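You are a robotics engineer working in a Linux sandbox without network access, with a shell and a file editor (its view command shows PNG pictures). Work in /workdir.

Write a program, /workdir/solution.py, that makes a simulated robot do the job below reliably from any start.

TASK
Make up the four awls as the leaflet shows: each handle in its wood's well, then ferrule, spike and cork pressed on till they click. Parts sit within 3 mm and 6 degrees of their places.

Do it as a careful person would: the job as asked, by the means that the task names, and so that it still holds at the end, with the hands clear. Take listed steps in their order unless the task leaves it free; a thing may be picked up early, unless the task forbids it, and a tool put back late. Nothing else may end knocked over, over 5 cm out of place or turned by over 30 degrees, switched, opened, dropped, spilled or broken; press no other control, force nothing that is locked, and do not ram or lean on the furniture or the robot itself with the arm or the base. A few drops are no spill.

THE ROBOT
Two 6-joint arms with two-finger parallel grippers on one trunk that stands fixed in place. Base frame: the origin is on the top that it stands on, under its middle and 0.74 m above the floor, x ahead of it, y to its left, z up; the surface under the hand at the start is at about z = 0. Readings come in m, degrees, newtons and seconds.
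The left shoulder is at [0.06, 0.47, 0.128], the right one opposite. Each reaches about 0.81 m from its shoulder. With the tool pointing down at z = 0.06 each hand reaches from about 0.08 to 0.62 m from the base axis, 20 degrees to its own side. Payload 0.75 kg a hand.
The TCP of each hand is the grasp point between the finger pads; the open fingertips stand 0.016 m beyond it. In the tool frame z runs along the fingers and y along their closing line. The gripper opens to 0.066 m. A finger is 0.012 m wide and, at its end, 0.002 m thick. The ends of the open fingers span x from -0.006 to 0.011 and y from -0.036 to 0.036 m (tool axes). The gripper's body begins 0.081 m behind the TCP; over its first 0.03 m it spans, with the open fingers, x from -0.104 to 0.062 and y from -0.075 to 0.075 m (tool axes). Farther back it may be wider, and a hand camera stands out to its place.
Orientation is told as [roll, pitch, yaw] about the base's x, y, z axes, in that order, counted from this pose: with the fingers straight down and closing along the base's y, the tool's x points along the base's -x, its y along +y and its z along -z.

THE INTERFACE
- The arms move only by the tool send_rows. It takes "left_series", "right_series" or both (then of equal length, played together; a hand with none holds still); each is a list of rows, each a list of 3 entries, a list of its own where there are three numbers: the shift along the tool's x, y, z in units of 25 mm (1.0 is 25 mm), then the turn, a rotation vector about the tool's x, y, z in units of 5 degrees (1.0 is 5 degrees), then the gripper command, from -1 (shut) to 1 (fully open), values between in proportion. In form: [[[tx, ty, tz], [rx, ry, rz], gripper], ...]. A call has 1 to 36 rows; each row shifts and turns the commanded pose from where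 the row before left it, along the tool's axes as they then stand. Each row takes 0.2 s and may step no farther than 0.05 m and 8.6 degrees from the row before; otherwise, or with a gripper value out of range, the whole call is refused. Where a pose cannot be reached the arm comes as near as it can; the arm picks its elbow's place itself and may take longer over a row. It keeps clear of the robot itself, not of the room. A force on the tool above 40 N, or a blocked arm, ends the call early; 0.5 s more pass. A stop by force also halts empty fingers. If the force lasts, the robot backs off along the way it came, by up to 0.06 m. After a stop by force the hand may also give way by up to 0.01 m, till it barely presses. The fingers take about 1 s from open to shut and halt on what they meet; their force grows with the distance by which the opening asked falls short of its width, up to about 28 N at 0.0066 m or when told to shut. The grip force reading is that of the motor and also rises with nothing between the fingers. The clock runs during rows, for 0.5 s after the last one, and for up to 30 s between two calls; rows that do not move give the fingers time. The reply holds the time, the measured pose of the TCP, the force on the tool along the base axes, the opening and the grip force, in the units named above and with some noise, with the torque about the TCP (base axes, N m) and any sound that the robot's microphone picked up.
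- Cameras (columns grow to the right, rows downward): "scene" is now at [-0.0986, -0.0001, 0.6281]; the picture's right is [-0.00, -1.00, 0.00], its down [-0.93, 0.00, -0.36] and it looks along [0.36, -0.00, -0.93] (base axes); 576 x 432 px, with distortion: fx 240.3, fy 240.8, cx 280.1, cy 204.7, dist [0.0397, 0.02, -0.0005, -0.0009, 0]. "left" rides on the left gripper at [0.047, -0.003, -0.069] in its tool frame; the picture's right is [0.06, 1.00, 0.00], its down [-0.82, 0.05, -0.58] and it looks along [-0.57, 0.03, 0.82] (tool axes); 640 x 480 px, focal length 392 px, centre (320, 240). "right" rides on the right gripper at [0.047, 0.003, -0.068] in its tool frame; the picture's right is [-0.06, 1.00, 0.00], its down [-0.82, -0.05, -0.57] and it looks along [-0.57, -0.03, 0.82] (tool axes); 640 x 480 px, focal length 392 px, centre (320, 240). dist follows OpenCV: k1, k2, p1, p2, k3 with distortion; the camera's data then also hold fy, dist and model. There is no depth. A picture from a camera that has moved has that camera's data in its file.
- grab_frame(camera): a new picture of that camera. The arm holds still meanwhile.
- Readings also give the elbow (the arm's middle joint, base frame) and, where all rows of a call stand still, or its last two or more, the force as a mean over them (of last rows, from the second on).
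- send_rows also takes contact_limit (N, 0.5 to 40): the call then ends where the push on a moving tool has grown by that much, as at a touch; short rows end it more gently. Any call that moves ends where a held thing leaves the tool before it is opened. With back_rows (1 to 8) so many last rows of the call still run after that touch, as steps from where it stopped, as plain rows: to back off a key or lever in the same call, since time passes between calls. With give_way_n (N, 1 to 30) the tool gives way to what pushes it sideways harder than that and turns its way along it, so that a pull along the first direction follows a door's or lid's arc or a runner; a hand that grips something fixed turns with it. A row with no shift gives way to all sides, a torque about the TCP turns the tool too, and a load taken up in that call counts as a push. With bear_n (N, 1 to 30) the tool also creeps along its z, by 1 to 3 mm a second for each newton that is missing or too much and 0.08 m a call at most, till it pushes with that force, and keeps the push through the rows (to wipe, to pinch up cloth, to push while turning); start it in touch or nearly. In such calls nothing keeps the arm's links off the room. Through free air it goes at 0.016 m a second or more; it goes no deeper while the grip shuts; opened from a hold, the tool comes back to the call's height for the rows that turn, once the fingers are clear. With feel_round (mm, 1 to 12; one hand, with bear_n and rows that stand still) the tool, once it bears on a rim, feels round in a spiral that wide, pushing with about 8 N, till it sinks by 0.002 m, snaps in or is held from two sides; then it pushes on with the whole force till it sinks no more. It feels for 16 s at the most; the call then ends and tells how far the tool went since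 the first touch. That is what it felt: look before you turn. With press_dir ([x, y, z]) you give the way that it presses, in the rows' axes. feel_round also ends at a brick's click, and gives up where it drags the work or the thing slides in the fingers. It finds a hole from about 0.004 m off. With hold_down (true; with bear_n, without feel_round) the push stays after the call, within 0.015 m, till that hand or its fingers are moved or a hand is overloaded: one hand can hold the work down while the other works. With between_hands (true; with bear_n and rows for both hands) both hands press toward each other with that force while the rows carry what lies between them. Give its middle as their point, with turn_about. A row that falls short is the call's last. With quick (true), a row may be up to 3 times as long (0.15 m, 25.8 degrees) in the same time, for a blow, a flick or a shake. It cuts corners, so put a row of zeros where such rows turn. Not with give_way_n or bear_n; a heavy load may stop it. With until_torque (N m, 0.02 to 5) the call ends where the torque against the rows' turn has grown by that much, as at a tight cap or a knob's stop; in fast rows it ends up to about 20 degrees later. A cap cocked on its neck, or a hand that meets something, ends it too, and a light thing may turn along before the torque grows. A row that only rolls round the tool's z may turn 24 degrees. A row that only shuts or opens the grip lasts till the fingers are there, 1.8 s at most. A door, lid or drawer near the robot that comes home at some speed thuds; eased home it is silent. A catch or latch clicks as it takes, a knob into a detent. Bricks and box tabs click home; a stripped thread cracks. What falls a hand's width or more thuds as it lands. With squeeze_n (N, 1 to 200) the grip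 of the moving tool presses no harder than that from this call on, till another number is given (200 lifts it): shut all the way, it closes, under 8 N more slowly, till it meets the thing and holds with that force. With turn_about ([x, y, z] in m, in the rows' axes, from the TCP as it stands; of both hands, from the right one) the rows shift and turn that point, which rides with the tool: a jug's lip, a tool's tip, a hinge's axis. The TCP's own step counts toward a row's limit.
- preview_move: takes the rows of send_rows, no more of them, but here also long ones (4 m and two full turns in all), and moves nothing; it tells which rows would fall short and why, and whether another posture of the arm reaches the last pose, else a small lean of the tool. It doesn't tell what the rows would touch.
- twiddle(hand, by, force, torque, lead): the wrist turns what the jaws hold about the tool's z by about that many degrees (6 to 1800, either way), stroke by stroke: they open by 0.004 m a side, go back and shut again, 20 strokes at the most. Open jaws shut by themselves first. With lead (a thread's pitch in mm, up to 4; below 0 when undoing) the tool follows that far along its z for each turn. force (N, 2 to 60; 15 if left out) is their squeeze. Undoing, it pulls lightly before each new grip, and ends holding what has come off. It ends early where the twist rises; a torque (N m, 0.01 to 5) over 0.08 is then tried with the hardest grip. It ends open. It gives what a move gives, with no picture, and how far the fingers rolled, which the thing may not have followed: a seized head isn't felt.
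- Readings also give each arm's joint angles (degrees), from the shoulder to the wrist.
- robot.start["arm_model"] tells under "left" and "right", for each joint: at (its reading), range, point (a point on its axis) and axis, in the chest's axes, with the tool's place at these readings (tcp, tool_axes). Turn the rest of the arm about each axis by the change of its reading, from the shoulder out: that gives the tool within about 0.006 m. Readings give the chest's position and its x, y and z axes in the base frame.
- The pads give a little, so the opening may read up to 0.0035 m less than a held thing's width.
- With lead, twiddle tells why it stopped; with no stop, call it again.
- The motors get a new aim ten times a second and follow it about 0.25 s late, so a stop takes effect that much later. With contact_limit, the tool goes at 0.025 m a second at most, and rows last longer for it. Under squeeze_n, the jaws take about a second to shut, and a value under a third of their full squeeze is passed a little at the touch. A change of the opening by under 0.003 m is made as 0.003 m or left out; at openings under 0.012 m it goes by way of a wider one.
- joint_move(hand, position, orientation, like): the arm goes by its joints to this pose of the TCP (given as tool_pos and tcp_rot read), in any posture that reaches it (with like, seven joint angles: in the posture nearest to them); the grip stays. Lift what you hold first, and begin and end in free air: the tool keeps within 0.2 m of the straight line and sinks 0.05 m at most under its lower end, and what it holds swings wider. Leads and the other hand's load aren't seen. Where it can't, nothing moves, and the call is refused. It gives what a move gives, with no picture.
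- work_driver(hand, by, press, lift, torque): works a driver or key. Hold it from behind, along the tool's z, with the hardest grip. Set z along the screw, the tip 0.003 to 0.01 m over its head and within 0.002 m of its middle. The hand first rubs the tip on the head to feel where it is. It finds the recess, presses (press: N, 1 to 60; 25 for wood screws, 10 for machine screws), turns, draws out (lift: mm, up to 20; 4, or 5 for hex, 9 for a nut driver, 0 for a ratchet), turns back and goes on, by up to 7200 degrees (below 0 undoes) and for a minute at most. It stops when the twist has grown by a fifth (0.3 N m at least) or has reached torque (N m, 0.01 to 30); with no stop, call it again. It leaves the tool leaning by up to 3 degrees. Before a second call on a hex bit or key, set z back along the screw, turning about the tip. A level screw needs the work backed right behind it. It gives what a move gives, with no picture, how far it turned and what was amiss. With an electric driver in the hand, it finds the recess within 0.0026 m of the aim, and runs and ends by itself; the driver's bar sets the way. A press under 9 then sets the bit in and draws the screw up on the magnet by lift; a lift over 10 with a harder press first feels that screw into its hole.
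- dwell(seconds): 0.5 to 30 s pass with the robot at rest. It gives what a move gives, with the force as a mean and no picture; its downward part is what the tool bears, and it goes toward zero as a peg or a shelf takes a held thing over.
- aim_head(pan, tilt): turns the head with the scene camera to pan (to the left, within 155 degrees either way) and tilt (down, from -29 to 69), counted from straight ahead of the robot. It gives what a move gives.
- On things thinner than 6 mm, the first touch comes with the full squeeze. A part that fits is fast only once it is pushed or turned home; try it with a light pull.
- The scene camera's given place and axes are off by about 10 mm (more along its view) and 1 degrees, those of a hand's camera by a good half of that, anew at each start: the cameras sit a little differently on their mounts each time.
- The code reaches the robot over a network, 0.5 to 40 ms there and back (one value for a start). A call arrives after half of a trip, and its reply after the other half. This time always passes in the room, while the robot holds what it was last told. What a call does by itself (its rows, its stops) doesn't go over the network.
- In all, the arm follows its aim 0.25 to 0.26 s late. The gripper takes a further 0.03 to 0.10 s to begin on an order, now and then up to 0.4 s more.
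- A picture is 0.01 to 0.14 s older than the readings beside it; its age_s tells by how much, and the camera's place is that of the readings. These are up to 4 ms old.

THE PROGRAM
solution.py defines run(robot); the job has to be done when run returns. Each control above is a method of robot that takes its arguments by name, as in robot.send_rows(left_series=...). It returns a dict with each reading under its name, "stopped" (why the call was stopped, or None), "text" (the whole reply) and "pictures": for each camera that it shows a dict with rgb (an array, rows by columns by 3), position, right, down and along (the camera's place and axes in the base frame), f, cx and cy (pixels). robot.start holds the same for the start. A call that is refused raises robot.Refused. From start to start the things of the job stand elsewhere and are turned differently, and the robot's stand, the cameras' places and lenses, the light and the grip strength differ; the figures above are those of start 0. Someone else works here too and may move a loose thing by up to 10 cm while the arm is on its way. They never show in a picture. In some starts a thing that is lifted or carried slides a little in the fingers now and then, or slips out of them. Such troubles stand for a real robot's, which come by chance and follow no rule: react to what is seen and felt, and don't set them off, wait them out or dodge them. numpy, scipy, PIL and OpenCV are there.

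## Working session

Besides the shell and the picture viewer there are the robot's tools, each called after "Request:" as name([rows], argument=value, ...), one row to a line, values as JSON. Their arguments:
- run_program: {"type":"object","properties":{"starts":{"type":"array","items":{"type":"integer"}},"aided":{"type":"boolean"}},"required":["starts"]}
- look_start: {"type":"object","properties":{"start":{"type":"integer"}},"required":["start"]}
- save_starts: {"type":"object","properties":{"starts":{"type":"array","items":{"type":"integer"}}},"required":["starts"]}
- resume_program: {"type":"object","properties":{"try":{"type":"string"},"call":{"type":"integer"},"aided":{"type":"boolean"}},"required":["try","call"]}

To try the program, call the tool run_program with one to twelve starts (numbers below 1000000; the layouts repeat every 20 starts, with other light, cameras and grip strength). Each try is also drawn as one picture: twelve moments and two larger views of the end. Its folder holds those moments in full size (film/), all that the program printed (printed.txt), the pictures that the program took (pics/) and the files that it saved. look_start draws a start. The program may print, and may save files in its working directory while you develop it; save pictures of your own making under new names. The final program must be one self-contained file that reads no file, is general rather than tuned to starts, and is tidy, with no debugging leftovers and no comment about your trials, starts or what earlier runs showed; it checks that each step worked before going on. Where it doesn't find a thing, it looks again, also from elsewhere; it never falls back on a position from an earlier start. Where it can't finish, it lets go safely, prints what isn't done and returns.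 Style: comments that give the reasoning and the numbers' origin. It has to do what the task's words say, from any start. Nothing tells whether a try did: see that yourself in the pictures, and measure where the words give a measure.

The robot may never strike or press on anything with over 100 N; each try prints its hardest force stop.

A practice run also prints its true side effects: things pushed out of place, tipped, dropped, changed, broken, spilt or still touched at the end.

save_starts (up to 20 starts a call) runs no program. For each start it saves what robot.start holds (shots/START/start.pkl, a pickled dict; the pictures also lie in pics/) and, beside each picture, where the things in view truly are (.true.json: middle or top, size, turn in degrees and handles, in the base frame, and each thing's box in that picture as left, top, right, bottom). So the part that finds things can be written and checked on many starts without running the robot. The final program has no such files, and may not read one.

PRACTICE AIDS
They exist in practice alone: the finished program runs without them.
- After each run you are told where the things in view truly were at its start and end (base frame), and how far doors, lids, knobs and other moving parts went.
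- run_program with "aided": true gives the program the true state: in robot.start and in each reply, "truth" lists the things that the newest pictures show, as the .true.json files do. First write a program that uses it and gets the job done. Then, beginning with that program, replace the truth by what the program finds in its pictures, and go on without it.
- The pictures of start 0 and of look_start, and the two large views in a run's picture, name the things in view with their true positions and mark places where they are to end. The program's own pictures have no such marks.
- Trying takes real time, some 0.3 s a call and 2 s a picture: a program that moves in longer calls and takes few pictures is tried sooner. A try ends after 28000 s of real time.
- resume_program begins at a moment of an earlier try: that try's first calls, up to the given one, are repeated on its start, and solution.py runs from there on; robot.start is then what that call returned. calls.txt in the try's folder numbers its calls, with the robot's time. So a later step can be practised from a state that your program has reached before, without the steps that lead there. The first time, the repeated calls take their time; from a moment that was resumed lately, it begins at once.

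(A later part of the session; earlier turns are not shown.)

```bash
cd /workdir && cat src/f_find.py
```

```text
# ---------------------------------------------------------------- finding things

def props_among(bodies):
    """The rack and the block: a fallen part may lie on these, or lean on them."""
    return [body for body in bodies if body.shape in (RACK, BLOCK)]


def ground(props, places):
    """The height of the table, or of the prop that stands there. What merely touches a prop's side is not on it."""
    heights = np.zeros(places.shape[:-1])
    for body in props:
        over = body.shape.solids[0].distance(apply(inverse(body.world), places * [1, 1, 0] + 0.01 * UP)) < -1.5 * MM
        heights[over] = RACK_HEIGHT if body.shape is RACK else BLOCK_HEIGHT
    return heights


class Kind:
    """What a sort of thing is like. Measures are given in mm along its axis, from its foot.

    colour: the middle and half the range of what Backdrop measures on it. areas: the least and the
    most that it covers in a view (square mm). balls: (station, radius) of balls that cover it.
    lying: the slope of its axis (degrees) when on its side.
    station, width: where it is gripped, and the opening that is read there. entry, home: the height
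    over the handle's foot at which its foot meets the awl (or the well), and at which it is seated."""

    def __init__(self, name, shape, colour, areas, balls=(), lying=None, station=0, width=0, entry=0, home=0):
        self.name, self.shape, self.colour, self.areas, self.lying = name, shape, np.array(colour), areas, lying
        self.balls = np.array([[0, 0, s, r] for s, r in balls]).reshape(-1, 4) * MM
        self.station, self.width, self.entry, self.home = np.array([station, width, entry, home]) * MM
        self.middle = np.vstack(shape.pieces).mean(0)
        self.opening = self.width + 0.014  # on the way to it and from it
        self.long = isinstance(shape, Turned) and shape.height > 0.05

    def fits(self, opening):
        """Whether shut fingers that read this opening can have it between them."""
        return abs(opening - self.width) < min(2.5 * MM, self.width / 2)

    def laid(self, place, azimuth, slope):
        """Touching the table, with its middle over a place and its axis rising toward the azimuth by the slope."""
        R = about(Z, azimuth) @ about(Y, np.pi / 2 - slope)
        return pose([*(place - R @ self.middle)[:2], -self.shape.lowest(pose(R=R))], R)

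    def on_side(self, place, azimuth):
        return self.laid(place, azimuth, self.lying * DEG)

    def toppled(self, eye, point, azimuth, props):
        """How it rests on its side among props, with its middle on the line of sight through a point:
        it takes the slope at which its middle can sink lowest."""
        ray, heights, slopes = (point - eye) / (point - eye)[2], np.arange(55, 0, -1) * MM, np.radians(np.arange(-60, 61))[:, None]
        places = eye + np.outer(heights - eye[2], ray)
        below = ground(props, places[:, None] + np.arange(-60, 61)[:, None] * MM * heading(azimuth))
        radius, station = (self.shape.flank - [0, self.middle[2]]).T
        out, up = station * np.cos(slopes) + radius * np.sin(slopes), station * np.sin(slopes) - radius * np.cos(slopes)
        lifts = (below[:, np.round(out / MM).astype(int) + 60] - up).max(2)  # by place and slope
        lifts = lifts[np.argmax(lifts.min(1) >= heights)]
        R = about(Z, azimuth) @ about(Y, np.pi / 2 - slopes[lifts.argmin(), 0])
        return pose(eye + (lifts.min() - eye[2]) * ray - R @ self.middle, R)

    def rests(self, picture, pixel, fallen, props, like=None):
        """The poses in which it can rest with its middle at a pixel, as it was laid out or else after a fall.
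        Corks are laid out on their sides, all else upright. With like, only those in line with that pose, in finer steps."""
        if self is HOLDER:
            place = picture.on_level(pixel, self.middle[2]) * [1, 1, 0]
            return [pose(place, about(Z, a)) for a in np.radians(np.arange(-90, 90, 8))]
        step = (4 if self is SPIKES else 18) * DEG
        azimuths = np.arange(0, np.pi * (1 + self.long), step)
        if like is not None:
            azimuths = azimuth_of(like[:3, 2]) + np.add.outer([0, np.pi], step * np.linspace(-2, 2, 17)).ravel()
        level = ground(props, picture.on_level(pixel[None], RACK_HEIGHT + self.shape.radius))[0]
        if fallen == (self is CORKS):
            return [pose(picture.on_level(pixel, level + self.middle[2]) - self.middle)]
        place = picture.on_level(pixel, level + self.shape.radius)
        if not self.long:
            return [shifted(self.on_side(place, a), level * UP) for a in azimuths]
        # Seen along its length, a spike cannot be told from a fleck on the mat.
        poses = [self.toppled(picture.eye, place, a, props) for a in azimuths]
        return [T for T in poses if self is HANDLES or like is not None or abs(T[:3, 2] @ unit(place - picture.eye)) < 0.85]


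HANDLES = Kind("handle", HANDLE, [(0, 0.5, 0), (0.8, 0.4, 0.5)], (500, 9000),
               [(12, 18.5), (28, 18.5), (44, 14.5), (60, 13), (74, 9)], -10, 75, 11.5, 22.2, 0)
FERRULES = Kind("ferrule", FERRULE, [(-0.15, 0.33, -0.4), (0.37, 0.08, 0.24)], (50, 900), [(7, 10.5)], 0, 9, 15.8, 80, 66)
SPIKES = Kind("spike", SPIKE, [(0, 0.2, 0), (1, 0.2, 0.2)], (100, 900), [(s, 4) for s in range(2, 92, 8)], 0, 40, 3.7, 80, 56)
CORKS = Kind("cork", CORK, [(0.54, 0.34, -0.24), (0.26, 0.08, 0.08)], (120, 1300), [(6, 10.5), (18, 10)], -3, 16, 14.6, 148, 133)
STEPS = (HANDLES, FERRULES, SPIKES, CORKS)  # in the leaflet's order
HOLDER = Kind("spike block", BLOCK, [(0.55, 0.38, -0.28), (0.3, 0.12, 0.12)], (4500, 20000))
WOODS = {"BLACKWOOD": (-0.7, 0.21, -0.02), "BOXWOOD": (0.54, 0.37, -0.57), "PADAUK": (0.25, 0.9, -0.2), "PURPLEHEART": (-0.22, 0.63, 0.37)}
TABLE_LO, TABLE_HI = np.array([-0.1, -0.5]), np.array([0.68, 0.56])  # the part of the table that the arms reach


class Part(Body):
    """A thing of the job. Its parent is the hand that holds it, or the block or handle that it sits in."""

    def __init__(self, kind, T, parent=None, wood=None):
        super().__init__(kind.shape, T, parent)
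        self.kind, self.wood, self.seated, self.clicked, self.wedged = kind, wood, False, False, False
        self.hold = None  # its pose in the hand, as gripped
        self.range = 0  # how far off the camera was that placed it; a poor view counts as farther
        self.presses = self.drags = 0  # how often it has been pressed with the full force, and drawn along the table
        self.doubts = 0  # how many pictures in a row have not shown it where it should be

    @property
    def middle(self):
        return apply(self.world, self.kind.middle)

    @property
    def slope(self):
        return float(np.pi / 2 - angle_between(self.world[:3, 2], UP))

    @property
    def on_end(self):
        return abs(self.slope) > 75 * DEG

    def turned_over(self):
        return self.T @ pose(self.shape.height * UP, about(Y, np.pi))

    def balls(self, T):
        return np.c_[apply(T, self.kind.balls[:, :3]), self.kind.balls[:, 3]]

    def attach(self, parent):
        T, self.parent = self.world, parent
        self.world = T

    def settle(self, eye, props):
        """Puts it exactly on what it rests on."""
        azimuth, level = azimuth_of(self.T[:3, 2]), ground(props, self.middle[None])[0] * UP
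        if self.kind is HOLDER:
            self.T = pose(self.middle * [1, 1, 0], about(Z, azimuth_of(self.T[:3, 0])))
        elif self.on_end:
            self.T = shifted(self.kind.laid(self.middle, azimuth, np.sign(self.slope) * np.pi / 2), level)
        elif self.kind.long:
            self.T = self.kind.toppled(eye, self.middle, azimuth, props)
        else:
            self.T = shifted(self.kind.on_side(self.middle, azimuth), level)

    def fit_on_table(self, picture, blockers):
        """Lays its outline on the picture's edges. A cork is tried both ways round, the block also at places along its length.
        A spike's streaks of gloss pass for edges anywhere along it, so it may only move sideways."""
        guesses, results, props = [self.T], [], props_among(blockers)
        if self.kind is HOLDER:
            guesses += [self.T @ pose([0, shift * MM, 0]) for shift in (-20, -10, 10, 20)]
        if self.kind is CORKS:
            guesses.append(self.turned_over())
        for self.T in guesses:
            self.settle(picture.eye, props)
            scale = picture.f * MM / length(self.middle - picture.eye)  # pixels per mm
            reaches = (10,) * (self.kind is HOLDER) + (max(4, 2 * scale), 3, 2, 2)
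            for _ in range(2 if self.kind is HANDLES and not self.on_end else 1):  # its slope depends on its place
                doubt, axes = spread([4, 4, 0.6], [0.5, 0.5, 10]), about(Z, azimuth_of(self.T[:3, 2]))
                if self.kind is SPIKES:
                    doubt = spread([0.3, 2, 0.3], [5, 0.5, 2], axes, self.middle - self.T[:3, 3])
                elif not self.on_end:
                    doubt = spread([4, 4, 0.6], [5, 3 if self.kind is HANDLES else 1.5, 12], axes)
                [quality], _ = fit([(picture, self)], [(self, self.T, doubt)], blockers, reaches)
                self.settle(picture.eye, props)
            results.append((quality, self.T))
        quality, self.T = max(results, key=lambda result: result[0].closeness)
        return quality._replace(share=quality.share + 0.15 * (self.kind is SPIKES))  # its underside mirrors the mat


class Backdrop:
    """Sorts a picture's pixels into bare table, known bodies, and what stands out from the table. With props,
    these count as table too, so that what has fallen on them stands out."""

    def __init__(self, picture, bodies, balls, props):
        self.picture, self.props = picture, props
        grid = np.stack(np.meshgrid(*[np.arange(1.5, n, 4) for n in picture.size]), -1)
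        spots = picture.on_level(grid.reshape(-1, 2), 0)
        rays = unit(picture.rays(grid.reshape(-1, 2)))
        free = (rays[:, 2] < -0.35) & ((spots[:, :2] > TABLE_LO) & (spots[:, :2] < TABLE_HI)).all(1)
        for *centre, radius in balls:
            free &= length(np.cross(rays, centre - picture.eye)) > radius
        bare = np.ones_like(free)
        for body in bodies:
            cells = bare if body in props else free
            cells[cells] = ~body.hides(picture.eye, spots[cells])
        self.free, bare = (cv2.resize(cv2.erode(cells.reshape(grid.shape[:2]).astype(np.uint8), np.ones((3, 3), np.uint8)),
                                      tuple(picture.size), interpolation=cv2.INTER_NEAREST) for cells in (free, bare))
        # Brightness of red, and red and blue against green, as logarithms: shadows leave the last two alone.
        shade = np.log(cv2.GaussianBlur(picture.rgb, (0, 0), 0.8) + 10)
        colour = shade[..., [0, 0, 2]] - shade[..., 1:2] * np.float32([0, 1, 1])
        mat, wood = (np.median(colour[where][::7], 0) if where.any() else np.zeros(3) for where in (self.free & bare > 0, self.free > bare))
        self.colour, wood = colour - mat, (wood - mat)[1:]
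        hue = self.colour[..., 1:]
        off_mat = length(hue) + np.clip(-self.colour[..., 0] - 0.4, 0, 0.3) / 4  # blackwood has little colour, but is dark
        off_prop = length(hue - wood * np.clip(hue @ wood / (wood @ wood + 1e-6), 0, 1.3)[..., None])  # at its edge, wood and mat mix
        self.thing = np.clip((np.where(bare, off_mat, 1.5 * off_prop) - 0.06) / 0.14, 0, 1).astype(np.float32)

    def window(self, shape, T, margin):
        pixels, depth = self.picture.project(apply(T, np.vstack(shape.pieces)))
        corner = np.floor(pixels.min(0)).astype(int) - margin
        return corner, np.ceil(pixels.max(0)).astype(int) + margin - corner

    def crop(self, image, corner, size):
        return cv2.warpAffine(image, np.c_[np.eye(2), -corner], tuple(size), flags=cv2.INTER_NEAREST)

    def match(self, shape, T, reach):
        """Slides the silhouette over the picture. The score is how much it covers of things, less how
        much there is of them in a rim around it. Returns the best score and the pose for it."""
        corner, size = self.window(shape, T, 6)
        inside = self.picture.silhouette(shape, T, corner, size)
        rim = cv2.dilate(inside, np.ones((11, 11), np.uint8)) - cv2.dilate(inside, np.ones((3, 3), np.uint8))
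        free = self.crop(self.free, corner - reach, size + 2 * reach).astype(np.float32)
        thing = self.crop(self.thing, corner - reach, size + 2 * reach) * free
        (inner, seen), (outer, rim_seen) = [[cv2.matchTemplate(image, mask.astype(np.float32), cv2.TM_CCORR) / mask.sum()
                                             for image in (thing, free)] for mask in (inside, rim)]
        score = inner / np.maximum(seen, 0.75) - outer / np.maximum(rim_seen, 0.3) - 0.1 * (1 - seen)
        _, best, _, at = cv2.minMaxLoc(score)
        middle = apply(T, np.vstack(shape.pieces).mean(0))
        return best, shifted(T, self.picture.on_level(self.picture.project(middle)[0] + at - reach, middle[2]) - middle)

    def within(self, body):
        """The share of the body that is in view, how much of that stands out, and its colour."""
        corner, size = self.window(body.shape, body.world, 2)
        if size.max() > 2000:
            return 0, 0, np.zeros(3)
        inside = self.picture.silhouette(body.shape, body.world, corner, size) > 0
        seen = inside & (self.crop(self.free, corner, size) > 0)
        if not seen.any():
            return 0, 0, np.zeros(3)
        return seen.sum() / inside.sum(), self.crop(self.thing, corner, size)[seen].mean(), np.median(self.crop(self.colour, corner, size)[seen], 0)

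    def lengthwise(self, T, blockers):
        """Shifts a spike along itself, or turns it end for end, to suit how wide it stands out at each millimetre.
        Returns the pose, and how clearly that way round is the better one: an end in plain view counts 1.5 to 2."""
        stations, aside = np.arange(-25, 118) * MM, np.arange(-4.5, 5, 0.5)[:, None] * MM
        axis = apply(T, np.outer(stations, UP))
        pixels = self.picture.project(axis[:, None] + aside * unit(np.cross(T[:3, 2], T[:3, 3] - self.picture.eye)))[0]
        shown = self.picture.inside(pixels).all(1) & self.picture.sample(pixels, self.free)[:, 5:-5].all(1)
        for body in props_among(blockers):
            shown &= ~body.hides(self.picture.eye, axis)
        if shown[25:-25].sum() < 20:
            return T, 0
        width = self.picture.sample(pixels, self.thing).sum(1)
        width /= np.median(width[25:-25][shown[25:-25]]) + 1e-6
        shifts, (radius, station), ways = np.arange(-20, 21) * MM, SPIKE.flank.T, []
        for way, along in ((pose(), stations), (pose(SPIKE.height * UP, about(Y, np.pi)), SPIKE.height - stations)):
            # Blur makes its taper look less thin than it is.
            misses = (np.interp(along - shifts[:, None], station, (radius / SPIKE.radius) ** 0.7, 0, 0) - width) ** 2 @ shown
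            k = (misses + (shifts / 0.03) ** 2).argmin()
            ways.append((misses[k], T @ way @ pose(shifts[k] * UP)))
        (less, T), (more, _) = sorted(ways, key=lambda way: way[0])
        return T, more - less

    def explain(self, body):
        mask = self.picture.silhouette(body.shape, body.world, np.zeros(2), self.picture.size)
        self.free[cv2.dilate(mask, np.ones((5, 5), np.uint8)) > 0] = 0

    def blobs(self):
        """Middles, half sizes (pixels) and areas (square mm, across the line of sight) of what stands out."""
        mask = cv2.morphologyEx(((self.thing > 0.7) & (self.free > 0)).astype(np.uint8), cv2.MORPH_OPEN, np.ones((3, 3), np.uint8))
        _, _, stats, middles = cv2.connectedComponentsWithStats(mask)
        for box, middle in zip(stats[1:], middles[1:]):
            place = self.picture.on_level(middle, 0.01)
            area = box[4] * (self.picture.project(place)[1] / self.picture.f / MM) ** 2
            if area > 50 and self.in_range(place if area < 1000 else self.picture.on_level(middle, 0.035), self.picture.eye):
                yield middle, box[2:4] // 2, area

    @staticmethod
    def in_range(places, eye):
        """Small parts are told apart up to 0.45 m away, and looking down by 35 degrees or more."""
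        return length(places - eye) < min(0.45, eye[2] / np.sin(35 * DEG))

    def recognise(self, kind, fallen, pixel, reach, blockers):
        """Tries a thing near a pixel. Returns a merit and the thing, if silhouette, colour and edges
        agree. The mat's own pale flecks score up to 0.7 as small parts."""
        T, clarity = None, 1
        for reach in (reach, 12, 4) if fallen and kind.long else (reach,):  # how it rests depends on where it is found
            guesses = kind.rests(self.picture, pixel, fallen, self.props, T)
            score, T = max((self.match(kind.shape, T, reach) for T in guesses), key=lambda result: result[0])
            if score < 0.25:
                return 0, None
            if kind is SPIKES:  # it is so thin that blur takes something off its score
                score, (T, clarity) = score + 0.15, self.lengthwise(T, blockers)
            pixel = self.picture.project(apply(T, kind.middle))[0]
        part = Part(kind, T)
        seen, _, colour = self.within(part)
        if seen < 0.65 or clarity < 1 or score < (0.68 if kind in (FERRULES, CORKS) else 0.55) + (1 - seen) / 2:
            return 0, None
        if (np.abs(colour - kind.colour[0]) > 1.8 * kind.colour[1]).any():
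            return 0, None
        quality = part.fit_on_table(self.picture, blockers)
        if kind is HANDLES:  # light changes the brightness more than the hue
            misfit, part.wood = min((length((colour - WOODS[wood]) * [0.5, 1, 1]), wood) for wood in WOODS)
            if misfit > 0.3:
                return 0, None
        part.range = length(part.middle - self.picture.eye) + 1 - seen
        part.dbg = (score, seen, colour, quality)  #D
        least = 0.9 if kind is HOLDER else 0.6  # slid along its length, the block still has 0.8 of its edges right
        return (score + quality.closeness, part) if quality.share > least and score + quality.share > 1.45 else (0, None)

    def discover(self, options, blockers):
        """The things that explain the blobs. The largest go first, since they may touch smaller ones.
        Each option is a kind, whether it has fallen, and a handicap if that is unlikely."""
        found, tried = [], []
        while len(tried) < 30:
            fresh = [blob for blob in self.blobs() if all(length(blob[0] - other) > 2 for other in tried)]
            if not fresh:
                break
            pixel, half, area = max(fresh, key=lambda blob: blob[2])
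            tried.append(pixel)
            best, thing = 1.1, None
            for kind, fallen, handicap in options:
                # A ferrule can pass for a cork; no other kinds are mistaken for each other.
                if kind.areas[0] < area < kind.areas[1] and (not thing or thing.kind in (kind, CORKS)) and not (handicap and best > 1.6):
                    merit, part = self.recognise(kind, fallen, pixel, 4 + half // 2, blockers + found)
                    if merit - handicap > best:
                        best, thing = merit - handicap, part
                        part.range += handicap
            if thing:
                found.append(thing)
                self.explain(thing)
        return found


def lettering(word, size):
    ink = cv2.putText(np.zeros((120, 900), np.uint8), word, (10, 90), cv2.FONT_HERSHEY_SIMPLEX, 3, 255, 12)
    x, y, width, height = cv2.boundingRect(ink)
    return cv2.resize(ink[y:y + height, x:x + width].astype(np.float32), size, interpolation=cv2.INTER_AREA)


def read_labels(picture, rack, blockers):
    """For each well, how like each wood's name its label is; zeros where the label is not in clear view."""
    likeness = np.zeros((4, 4))
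    x, y = np.meshgrid(*[np.arange(half - 0.8 * MM, 0.8 * MM - half, -0.25 * MM) for half in LABEL_HALF], indexing="ij")
    for k, well in enumerate(WELLS):
        points = apply(rack.T, well + np.c_[x.ravel() + LABEL_AT[0], y.ravel(), 0 * x.ravel()])
        pixels, depth = picture.project(points)
        if picture.inside(pixels).all() and depth.max() < 0.36 and not any(b.hides(picture.eye, points[::7]).any() for b in blockers):
            grey = picture.sample(pixels.reshape(*x.shape, 2)).mean(2)
            ink = np.clip(1 - grey / np.percentile(grey, 85), 0, 1)
            columns, rows = (np.flatnonzero(inked >= 0.4 * inked.max()) for inked in (ink.max(0), ink.mean(1)))
            ink = cv2.GaussianBlur(ink[rows[0]:rows[-1] + 1, columns[0]:columns[-1] + 1], (0, 0), 1)
            for j, word in enumerate(WOODS):
                model = cv2.GaussianBlur(lettering(word, ink.shape[::-1]), (0, 0), 2)
                likeness[k, j] = cv2.matchTemplate(ink, model, cv2.TM_CCOEFF_NORMED)[0, 0]
    return likeness


def find_rack(picture):
    """The rack and the leaflet behind it, roughly, from the head's picture: the rack is the bar of pale
    wood that best fills a box of its size. Returns None if there is none."""
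    cell = 2 * MM
    x, y = np.meshgrid(np.arange(0.6, 0.05, -cell), np.arange(0.45, -0.45, -cell), indexing="ij")
    shade = np.log(picture.sample(picture.project(np.stack([x, y, 0 * x + RACK_HEIGHT], -1))[0]) + 8)
    red, green, _ = np.moveaxis(shade - np.median(shade, (0, 1)), -1, 0)
    wood = np.clip((red - green) / 0.4, 0, 1) * np.clip(red / 0.6, 0, 1)
    down, across = (np.mgrid[:185, :185] - 92) * cell
    results = []
    for yaw in np.radians(np.arange(-20, 21, 2)):
        beyond = np.maximum(np.abs(across * np.cos(yaw) - down * np.sin(yaw)) - 0.145, np.abs(across * np.sin(yaw) + down * np.cos(yaw)) - 0.04)
        inside, rim = beyond < 0, (beyond >= 0) & (beyond < 0.02)
        _, score, _, (u, v) = cv2.minMaxLoc(cv2.filter2D(wood, -1, inside / inside.sum() - rim / rim.sum()))
        results.append((score, pose([x[v, u], y[v, u], RACK_HEIGHT], about(Z, yaw))))
    score, T = max(results, key=lambda result: result[0])
    rack = Body(RACK, T)
    rack.T = picture.search(rack, [], 10, [T @ pose([0.012, 0, 0], about(Z, a * DEG)) for a in (-2, 0, 2)], blur=1.2)[1]
    leaflet = Body(LEAFLET, pose([0.16, 0, -RACK_HEIGHT]), rack)
    sure, leaflet.world = picture.search(leaflet, [], 50, [leaflet.world @ pose(R=about(Z, a * DEG)) for a in range(-8, 9, 2)], blur=2)
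    for body in (rack, leaflet):
        level = body.world.copy()
        level[2, 3] = RACK_HEIGHT if body is rack else 0
        fit([(picture, body)], [(body, level, spread([20, 20, 0.1], [0.1, 0.1, 3]))], [], (6, 4, 3, 2, 2) if body is leaflet else (3, 2, 2))
    return (rack.T, leaflet.T) if score > 0.3 and sure > 0.5 else None
```

```bash
cd /workdir && cat src/g_bench.py
```

```text
# ---------------------------------------------------------------- what is on the table

def grid(*axes):
    return np.stack(np.meshgrid(*axes, indexing="ij"), -1).reshape(-1, len(axes))


class Bench:
    """What is known of the table, and the looking that keeps it up to date."""

    def __init__(self, robot):
        self.robot, self.calibration, self.parts = robot, Calibration(), []
        self.arms = [Arm(robot, side, self.calibration) for side in ("left", "right")]
        self.rack = self.calibration.rack
        self.leaflet, self.labels = Body(LEAFLET, np.eye(4), self.rack), Body(LABELS, np.eye(4), self.rack)
        self.room, self.leaflet_fits = Room(self.arms, [], self.parts), []
        self.woods = []  # as the wells' labels name them
        self.last_place = {}  # for each kind, where one was last missed
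        self.missed = set()  # the kinds of which one has gone missing, and may have fallen
        # The block and what stands in it, for as long as its place is not known.
        self.block = Part(HOLDER, np.eye(4))
        self.stock = [self.block] + [Part(SPIKES, pose(hole), self.block) for hole in BLOCK_HOLES]

    def of_kind(self, kind):
        return [part for part in self.parts if part.kind is kind]

    def loose(self):
        """The parts that stand or lie on the table."""
        return [part for part in self.parts if part.parent is None and part is not self.block]

    def wanting(self, kind):
        """The awls whose next part is of this kind."""
        return [handle for handle in self.of_kind(HANDLES)
                if handle.seated and sum(part.clicked for part in self.riders(handle)) == STEPS.index(kind) - 1]

    def vacancies(self, kind):
        """A part for each empty place in the rack, the awls and the block that one of this kind can sit in."""
        known = self.of_kind(kind)
        if kind is HANDLES:
            return [Part(kind, self.socket(wood), self.rack, wood) for wood in self.woods if all(part.wood != wood for part in known)]
        places = [Part(kind, pose(UP * kind.home), handle) for handle in self.wanting(kind)]
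        if kind is SPIKES:
            places += [Part(kind, pose(hole), block) for block in self.of_kind(HOLDER) for hole in BLOCK_HOLES]
        return [place for place in places if all(length(place.middle - part.middle) > 0.015 for part in known)]

    def riders(self, body):
        """The parts that are this body or ride on it."""
        return [part for part in self.parts if part.rides_on(body)]

    def company(self, base):
        """The awl that a part is put on, with all that is on it: the fingers have to come close to those."""
        return self.riders(base) if getattr(base, "kind", None) is HANDLES else []

    def blockers(self, arm):
        return [arm.hand] + self.room.fixtures + self.parts

    def socket(self, wood):
        """The pose, on the rack, of a handle that stands in this wood's well."""
        return pose(WELLS[self.woods.index(wood)] - UP * HANDLES.entry)

    def forget(self, part):
        self.last_place[part.kind] = part.middle
        note('forget', part.kind.name, part.middle / MM)  #D
        if part is self.block:
            self.stock = self.riders(part)
        self.missed.add(part.kind)
        for rider in self.riders(part):
            self.parts.remove(rider)

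    # ---- getting to know the robot and the rack

    def draw_back(self):
        """Straight back toward the shoulders is safe whatever stands ahead."""
        for arm in self.arms:
            arm.slide(arm.chain.shoulder + 0.24 * heading(arm.q[0]) + 0.15 * UP - arm.hand.T[:3, 3], step=0.03)
            arm.get_in_step()

    def prepare(self):
        """Finds the rack and the leaflet, calibrates the arms and reads the labels."""
        for arm in self.arms:
            self.room.park(arm)
        for pan, tilt in ((0, 60), (0, 68), (15, 55), (-15, 55), (0, 45)):
            self.robot.aim_head(pan=pan, tilt=tilt)
            shot = self.robot.grab_frame(camera="scene")["pictures"]["scene"]
            found = find_rack(Picture(shot, Body(None, camera_pose(shot))))
            if found:
                break
        else:
            raise Setback("the rack and the leaflet were not found")
        self.calibration.place_rack(found[0])
        self.leaflet.T = found[1]
        self.room.fixtures = [self.rack, self.leaflet, Body(WALLS, pose(found[1][:3, 3] * [1, 0, 1]), self.rack)]
        likeness = sum(self.calibrate(arm) for arm in self.arms)
        orders = sorted((likeness[range(4), order].sum(), order) for order in permutations(range(4)))
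        if orders[-1][0] - orders[-2][0] < 0.5:
            raise Setback("the labels could not be read")
        self.woods = [list(WOODS)[k] for k in orders[-1][1]]
        self.calibration.fix_rack()
        note('woods', self.woods, 'rack', self.calibration.x[24:] * [1e3, 1e3, 1e3, 57.3], 'leaflet', self.leaflet.T[:3, 3] / MM)  #D

    def calibrate(self, arm):
        """Finds the fingers in the hand's camera, then views the rack from postures as unlike each other
        as can be. Returns what the labels look like in those views."""
        for azimuth, lean in ((0, 0), (-30, -20), (-60, 0), (20, -20)):
            self.room.travel(arm, pose(arm.chain.shoulder + [0.2, 0, 0.14], attitude(arm.outward * azimuth * DEG, lean * DEG)))
            if arm.find_fingers(arm.picture()):
                break
        else:
            raise Setback("the fingers were not found in the hand's picture")
        azimuth, lean, distance, along = grid(np.arange(-110, 31, 14), np.arange(-30, 41, 10), (0.22, 0.26, 0.3, 0.34), (0, 0.05, 0.1)).T
        R = attitude(arm.outward * azimuth * DEG, lean * DEG)
        sight = R @ unit(arm.camera.T[:3, 2] - 0.25 * arm.camera.T[:3, 1])  # passes clear of the fingertips
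        target = apply(self.rack.T, np.outer(arm.outward * along, [0, 1, 0]) - [0.01, 0, 0])
        T = pose(target - sight * distance[:, None] - R @ arm.camera.T[:3, 3], R)
        q = arm.solve(T)
        usable = (arm.spare(q).min(1) > 3 * DEG) & (T[:, 2, 3] > 0.16) & (sight[:, 2] < -0.5)
        usable[usable] = self.room.clearance(arm, q[usable], arm.WIDEST, landing=True) > 0.05
        novelty, likeness, seen = np.minimum(1, 1.2 - np.abs(lean) / 60), np.zeros((4, 4)), 0
        for _ in range(14):
            k = np.where(usable, novelty - 3 * distance - along, -np.inf).argmax()
            novelty = np.minimum(novelty if seen else 1, length(q - q[k]))
            usable[k] = False
            self.room.travel(arm, T[k])
            picture = arm.picture()
            before = arm.hand.T  #D
            if self.calibration.update(arm, picture, [arm.hand]):
                likeness += read_labels(picture, self.rack, [arm.hand])
                seen += 1
            note('cal', arm.side, seen, azimuth[k], lean[k], distance[k], twist_to(before, arm.hand.T) * TW)  #D
            if seen == 7:
                break
        if seen < 3:
            raise Setback("the rack was not found in the hand's pictures")
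        return likeness

    # ---- looking

    def look(self, arm):
        """A picture from where the hand is. The first in a posture that shows the rack corrects the hand's pose."""
        picture = arm.picture()
        if not arm.corrected:
            before = arm.hand.T  #D
            self.calibration.update(arm, picture, self.blockers(arm))
            note('look', arm.side, arm.corrected, twist_to(before, arm.hand.T) * TW)  #D
        return picture

    def refit(self, body, picture, arm, expected, doubt, slack=0.0, reaches=(6, 4, 3, 2, 2), least=25):
        """Fits a body together with the parts that ride on it, if need be after sliding it by up to slack. A poor fit
        leaves it where it was. Returns the share of the outline that was found, or None if too little is in view."""
        kept, blockers = body.T, self.blockers(arm)
        views = [(picture, part) for part in [body] + [part for part in self.parts if part.parent is body]]

        def attempt():
            qualities, covariance = fit(views, [(body, expected, doubt)], blockers, reaches)
            count, found, close = np.sum([q.count * np.array([1, q.share, q.closeness]) for q in qualities], axis=0)
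            return Quality(found / max(count, 1), count, close / max(count, 1)), body.T, covariance

        quality, T, covariance = attempt()
        if slack and quality.share < 0.9 and quality.count >= (least if quality.share < 0.5 else 2 * least):
            body.T = kept
            lead = max((part for _, part in views), key=lambda part: len(picture.outline(part, blockers)[0]))
            found = picture.search(lead, blockers, slack * picture.f / length(lead.middle - picture.eye), blur=2)[1]
            body.world = shifted(body.world, (found - lead.world)[:3, 3])
            again = attempt()
            note('  slid', body.kind.name, quality.share, again[0].share)  #D
            if again[0].closeness > quality.closeness + 0.05:
                quality, T, covariance = again
        good = quality.count >= least and quality.share > 0.5
        body.T, body.covariance = (T, covariance) if good else (kept, np.linalg.inv(doubt))
        return quality.share if quality.count >= least else None

    def notice(self, arm, picture, keen):
        """Brings the loose things up to date with a picture."""
        self.see_leaflet(arm, picture)
        # A block that is out of place is left to be found anew.
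        shown = [block for block in self.of_kind(HOLDER) if (self.see_block(arm, picture, block) or 1) > 0.82]
        # A part that has gone missing is sought in any pose, until all of its kind sit in something again.
        astray = [kind for kind in self.missed if keen and kind is not HOLDER and sum(bool(part.parent) for part in self.of_kind(kind)) < 4]
        for kind in astray:
            self.see_vacancies(arm, picture, kind)
        known = [arm.hand] + self.room.fixtures + [part for part in self.parts if part.parent or part in shown]
        props = props_among(known) if astray else []
        backdrop = Backdrop(picture, known + [self.labels], self.room.robot_balls(arm), props)
        borne_out = []
        for part in [part for part in self.parts if part not in known]:
            seen, stands_out, _ = backdrop.within(part)
            if seen > 0.5 and stands_out < 0.25 and backdrop.in_range(part.middle, picture.eye):
                self.forget(part)
            elif stands_out > 0.8:
                borne_out.append(part)
        options = [(HOLDER, False, 0)]
        for kind in (HANDLES, CORKS, FERRULES):  # in doubt a handle is taken to stand, lest the hand knock it over
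            options += [(kind, False, 0)] + keen * [(kind, True, 0 if kind in astray and kind is not HANDLES else 0.25)]
        for part in backdrop.discover(options + (SPIKES in astray) * [(SPIKES, True, 0)], known):
            self.enter(part, borne_out)
            if part.kind is HOLDER:
                self.see_block(arm, picture, self.block)

    def see_leaflet(self, arm, picture):
        """A printed line can pass for its edge, so the middle one of the latest fits counts."""
        if (self.refit(self.leaflet, picture, arm, self.leaflet.world, spread([3, 4, 0.01], [0.01, 0.01, 0.5]), 0, (12, 6, 3, 2), 40) or 0) > 0.5:
            self.leaflet_fits = self.leaflet_fits[-8:] + [self.leaflet.T]
            self.leaflet.T = sorted(self.leaflet_fits, key=lambda T: T[0, 3])[(len(self.leaflet_fits) - 1) // 2]

    def see_vacancies(self, arm, picture, kind):
        """A part that has slipped from the fingers may have dropped into the place that it came from, or was going to."""
        for part in self.vacancies(kind):
            if len(self.of_kind(kind)) < 4 and length(part.middle - picture.eye) < 0.3:
                share = self.refit(part, picture, arm, part.world, spread([1, 1, 2], 1), 4 * MM, least=40) or 0
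                note('vacancy', kind.name, part.middle / MM, share)  #D
                if share > 0.8:
                    part.seated = part.parent is not self.block
                    self.parts.append(part)

    def enter(self, new, borne_out):
        """Adds a thing that was seen, or takes it for a known one. A nearer view counts for more, and a
        poorer one does not move a part whose place it bears out."""
        if new.kind is HOLDER:  # it looks the same either way round
            self.block.T = new.T @ pose(R=about(Z, np.pi * (self.block.T[:3, 0] @ new.T[:3, 0] < 0)))
            self.parts += self.stock
            self.stock = []
            for part in self.loose():  # a corner of it can pass for a cork
                if BLOCK.solids[0].distance(apply(inverse(new.T), part.middle)) < 4 * MM:
                    self.parts.remove(part)
            note('block', new.middle / MM, azimuth_of(self.block.T[:3, 0]) / DEG, np.r_[new.dbg[0], new.dbg[1], new.dbg[3]])  #D
            return
        for old in self.loose():
            apart = length(old.middle - new.middle)
            same = old.kind is new.kind and old.wood == new.wood and (old.kind.long or apart < 0.014)
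            if same or (apart < 0.014 and new.range > old.range):
                if same and (new.range < old.range + 0.08 or (apart > 0.014 and old not in borne_out)):
                    unlike = new.kind is FERRULES and old.T[:3, 2] @ new.T[:3, 2] < -0.5  # its ends look the same
                    old.T, old.range = new.turned_over() if unlike else new.T, new.range
                return
            if apart < 0.014:
                self.forget(old)
        self.parts.append(new)
        note('new', new.kind.name, new.wood, new.middle / MM, new.slope / DEG, np.r_[new.dbg[0], new.dbg[1], new.dbg[3]])  #D

    def see_block(self, arm, picture, block):
        """The block stands on the table, so any height that the fit gives it is the hand's error in this posture."""
        block.settle(picture.eye, [])
        scale = picture.f * MM / length(block.middle - picture.eye)  # pixels per mm
        return self.refit(block, picture, arm, block.T, spread([3, 3, 1], [0.2, 0.2, 2]), 0.04, (max(6, 4 * scale), 6, 4, 3, 2, 2), 20)

    def see_awl(self, arm, picture, handle):
        """A handle stands upright on its flat foot, with about a millimetre of play in its well. Its pose also takes up
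        the hand's error, which is larger where the rack has not been seen. The pictures from one posture add up."""
        if handle in arm.sighted:
            doubt = np.linalg.inv(handle.covariance + np.linalg.inv(spread([0.3, 0.3, 0.15], 0.06)))
        else:
            handle.T = self.socket(handle.wood)
            for part in self.riders(handle):
                if part.clicked:
                    part.T = pose(UP * part.kind.home)
            doubt = spread([0.8, 0.8, 0.3], 0.2) if arm.corrected else spread([1.5, 1.5, 1], 0.35)
        arm.sighted.add(handle)
        share = self.refit(handle, picture, arm, handle.world, doubt, 4 * MM, (5, 4, 3, 2, 2), 12)
        if share is None:
            return None
        if share < 0.75:
            share = self.see_wedged(arm, picture, handle, share)
        known, handle.wedged = handle.wedged, share < 0.3 or angle_between(handle.world[:3, 2], UP) > 3 * DEG
        if handle.wedged and not known:
            raise Setback("an awl did not stand upright")
        return share

    def see_wedged(self, arm, picture, handle, upright_share):
        """Pushed aside at its top, an awl can stick at 5 to 8 degrees between the walls of its well. Tries whether that fits far better."""
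        kept, socket, pivot = (handle.T, handle.covariance), self.rack.T @ self.socket(handle.wood), 14 * MM * UP
        guesses = [socket @ pose(pivot + 1.3 * MM * UP, turn(tilt * heading(azimuth))) @ pose(-pivot)
                   for tilt, azimuth in np.radians(grid((4, 7), np.arange(0, 360, 24)))]
        reach = 2.5 * MM * picture.f / length(handle.middle - picture.eye)
        handle.world = picture.search(handle, self.blockers(arm), reach, guesses, blur=2)[1]
        share = self.refit(handle, picture, arm, shifted(socket, 1.3 * MM * UP), spread(1, 5, pivot=pivot), least=40) or 0
        note('wedged?', upright_share, share, handle.T[:3, 3] / MM, handle.T[:2, 2] / DEG)  #D
        if share > max(0.6, upright_share + 0.12):
            return share
        handle.T, handle.covariance = kept
        return upright_share

    def see_base(self, arm, picture, base):
        return self.see_block(arm, picture, base) if base.kind is HOLDER else self.see_awl(arm, picture, base)

    def see(self, arm, part, far):
        """Looks at a part that the hand is coming for, and from afar also at what is around it."""
        picture = self.look(arm)
        if far and part.parent is None:
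            part.T = picture.search(part, self.blockers(arm), 6 * MM * picture.f / length(part.middle - picture.eye))[1]
        if far:
            self.notice(arm, picture, keen=True)
        if part not in self.parts:
            raise Setback(f"the {part.kind.name} was gone")
        if part.parent is None:
            share, part.range = part.fit_on_table(picture, self.blockers(arm)).share, 0.2
        elif part.kind is HANDLES:
            share = self.see_awl(arm, picture, part)
        else:
            base = self.see_base(arm, picture, part.parent)
            share = self.refit(part, picture, arm, part.world, spread([0.4, 0.4, 0.3], 0.7), 4 * MM)
            note('base', base, 'part', share, (part.T[:3, 3]) / MM, part.T[:2, 2] / DEG)  #D
            if not far and share is not None:  # it was there a moment ago
                share = max(share, base or 0)
        note('see', part.kind.name, share)  #D
        part.doubts = part.doubts + 1 if share is not None and share < 0.5 else 0
        # A part that sits in something hardly gets away, so it takes more views to give it up.
        if part.doubts > (2 if part.parent else 0):
            self.forget(part)
        if part.doubts:
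            raise Setback(f"the {part.kind.name} was not seen")

    def see_held(self, arm, picture):
        """Fits the part between the fingers. It can only shift between the pads and turn about their closing line.
        Each fit starts from the hold, lest errors add up; a part that has left it is sought further down and turned."""
        part, axes = arm.held, arm.hand.T[:3, :3]
        pad, part.T = apply(arm.hand.T, PAD), part.hold
        held = part.world
        doubt = spread([0.7, 0.4, 0.9], [0.6, 0.7, 0.6], axes, pad - held[:3, 3])
        share = self.refit(part, picture, arm, held, doubt, 2.5 * MM, (7 if part.kind is SPIKES else 4, 4, 3, 2, 2))
        if share is not None and (share < 0.7 or length(part.world[:3, 3] - held[:3, 3]) > 2.5 * MM):
            first, part.T = part.T, part.hold
            # A spike tilted toward the camera looks just like one that has slid along itself, so there the tilt is taken on trust.
            swing, down = (0.8 * DEG, -held[:3, 2]) if part.kind is SPIKES else (4 * DEG, -UP)
            guesses = [pose(pad + down * sunk * MM, turn(axes[:, 1] * swing * k)) @ pose(-pad) @ held for sunk in range(-3, 13, 3) for k in range(-4, 5)]
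            part.world = picture.search(part, self.blockers(arm), 12, guesses, blur=2)[1]
            slides = np.array([np.r_[5 * MM * down, 0, 0, 0], swing * np.r_[np.cross(axes[:, 1], held[:3, 3] - pad), axes[:, 1]]])
            again = self.refit(part, picture, arm, held, np.linalg.inv(np.linalg.inv(doubt) + slides.T @ slides)) or 0
            note('held searched', share, again)  #D
            share, part.T = (again, part.T) if again > (share - 0.05 if share >= 0.7 else share + 0.1) else (share, first)
            if share > 0.8:
                part.hold = part.T
        note('held', share, twist_to(held, part.world) * TW)  #D
        return share

    def search(self, enough, near=None, most=45):
        """Takes one view after another, each showing most of what has been seen least, until enough()."""
        if enough():
            return True
        cells = np.pad(grid(np.arange(-0.06, 0.63, 0.015), np.arange(-0.48, 0.54, 0.015)), ((0, 0), (0, 1)), constant_values=0.008)
        weights = np.exp(-(length(cells - self.rack.T[:3, 3]) / 0.45) ** 2)
        if near is not None:
            weights = 0.05 * weights + np.exp(-(length((cells - near)[:, :2]) / 0.12) ** 2)
        views = [view for arm in self.arms for view in self.views(arm, cells)]
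        shows = np.array([seen for _, _, seen in views], float)
        for count in range(most):
            effort = np.array([np.abs(arm.solve(T) - arm.q).max() for arm, T, _ in views])
            k = (shows @ weights / (2.5 + effort)).argmax()
            arm, T, seen = views[k]
            weights[seen] *= 0.04
            shows[k] = 0
            arm.set_opening(arm.WIDEST, wait=False)
            self.room.travel(arm, T)
            self.notice(arm, self.look(arm), keen=near is not None or count >= 10)
            if enough():
                return True
        return False

    def views(self, arm, cells):
        """Poses from which a hand can look down on the table, and the cells that each shows."""
        radius, bearing, swing, lean = grid((0.2, 0.3, 0.4, 0.5), np.arange(-72, 5, 15), np.arange(-120, 121, 40), (-25, 0)).T
        bearing = arm.outward * bearing * DEG
        T = pose(arm.chain.shoulder * [1, 1, 0] + radius[:, None] * heading(bearing) + 0.22 * UP, attitude(bearing + swing * DEG, lean * DEG))
        T = T[arm.spare(arm.solve(T)).min(1) > 0]
        T = T[self.room.clearance(arm, arm.solve(T), arm.WIDEST, landing=True) > 0.04]
        fingers, bases = finger_shape(0.05), self.room.robot_balls(arm, False)
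        for hand in T:
            camera = hand @ arm.camera.T
            local = apply(inverse(camera), cells)
            seen = (np.abs(local[:, :2]) < local[:, 2:] * [0.72, 0.52]).all(1) & Backdrop.in_range(cells, camera[:3, 3])
            seen &= (length(cells[:, None] - bases[:, :3]) > bases[:, 3]).all(1)
            # Against a wall of its own colour a cork does not show: the table has to be what lies behind it.
            behind = camera[:3, 3] + (cells + 0.015 * UP - camera[:3, 3]) * camera[2, 3] / (camera[2, 3] - 0.023)
            for body, places in product([Body(fingers, hand)] + self.room.solids, (cells, behind)):
                seen[seen] = ~body.hides(camera[:3, 3], places[seen])
            yield arm, hand, seen
```

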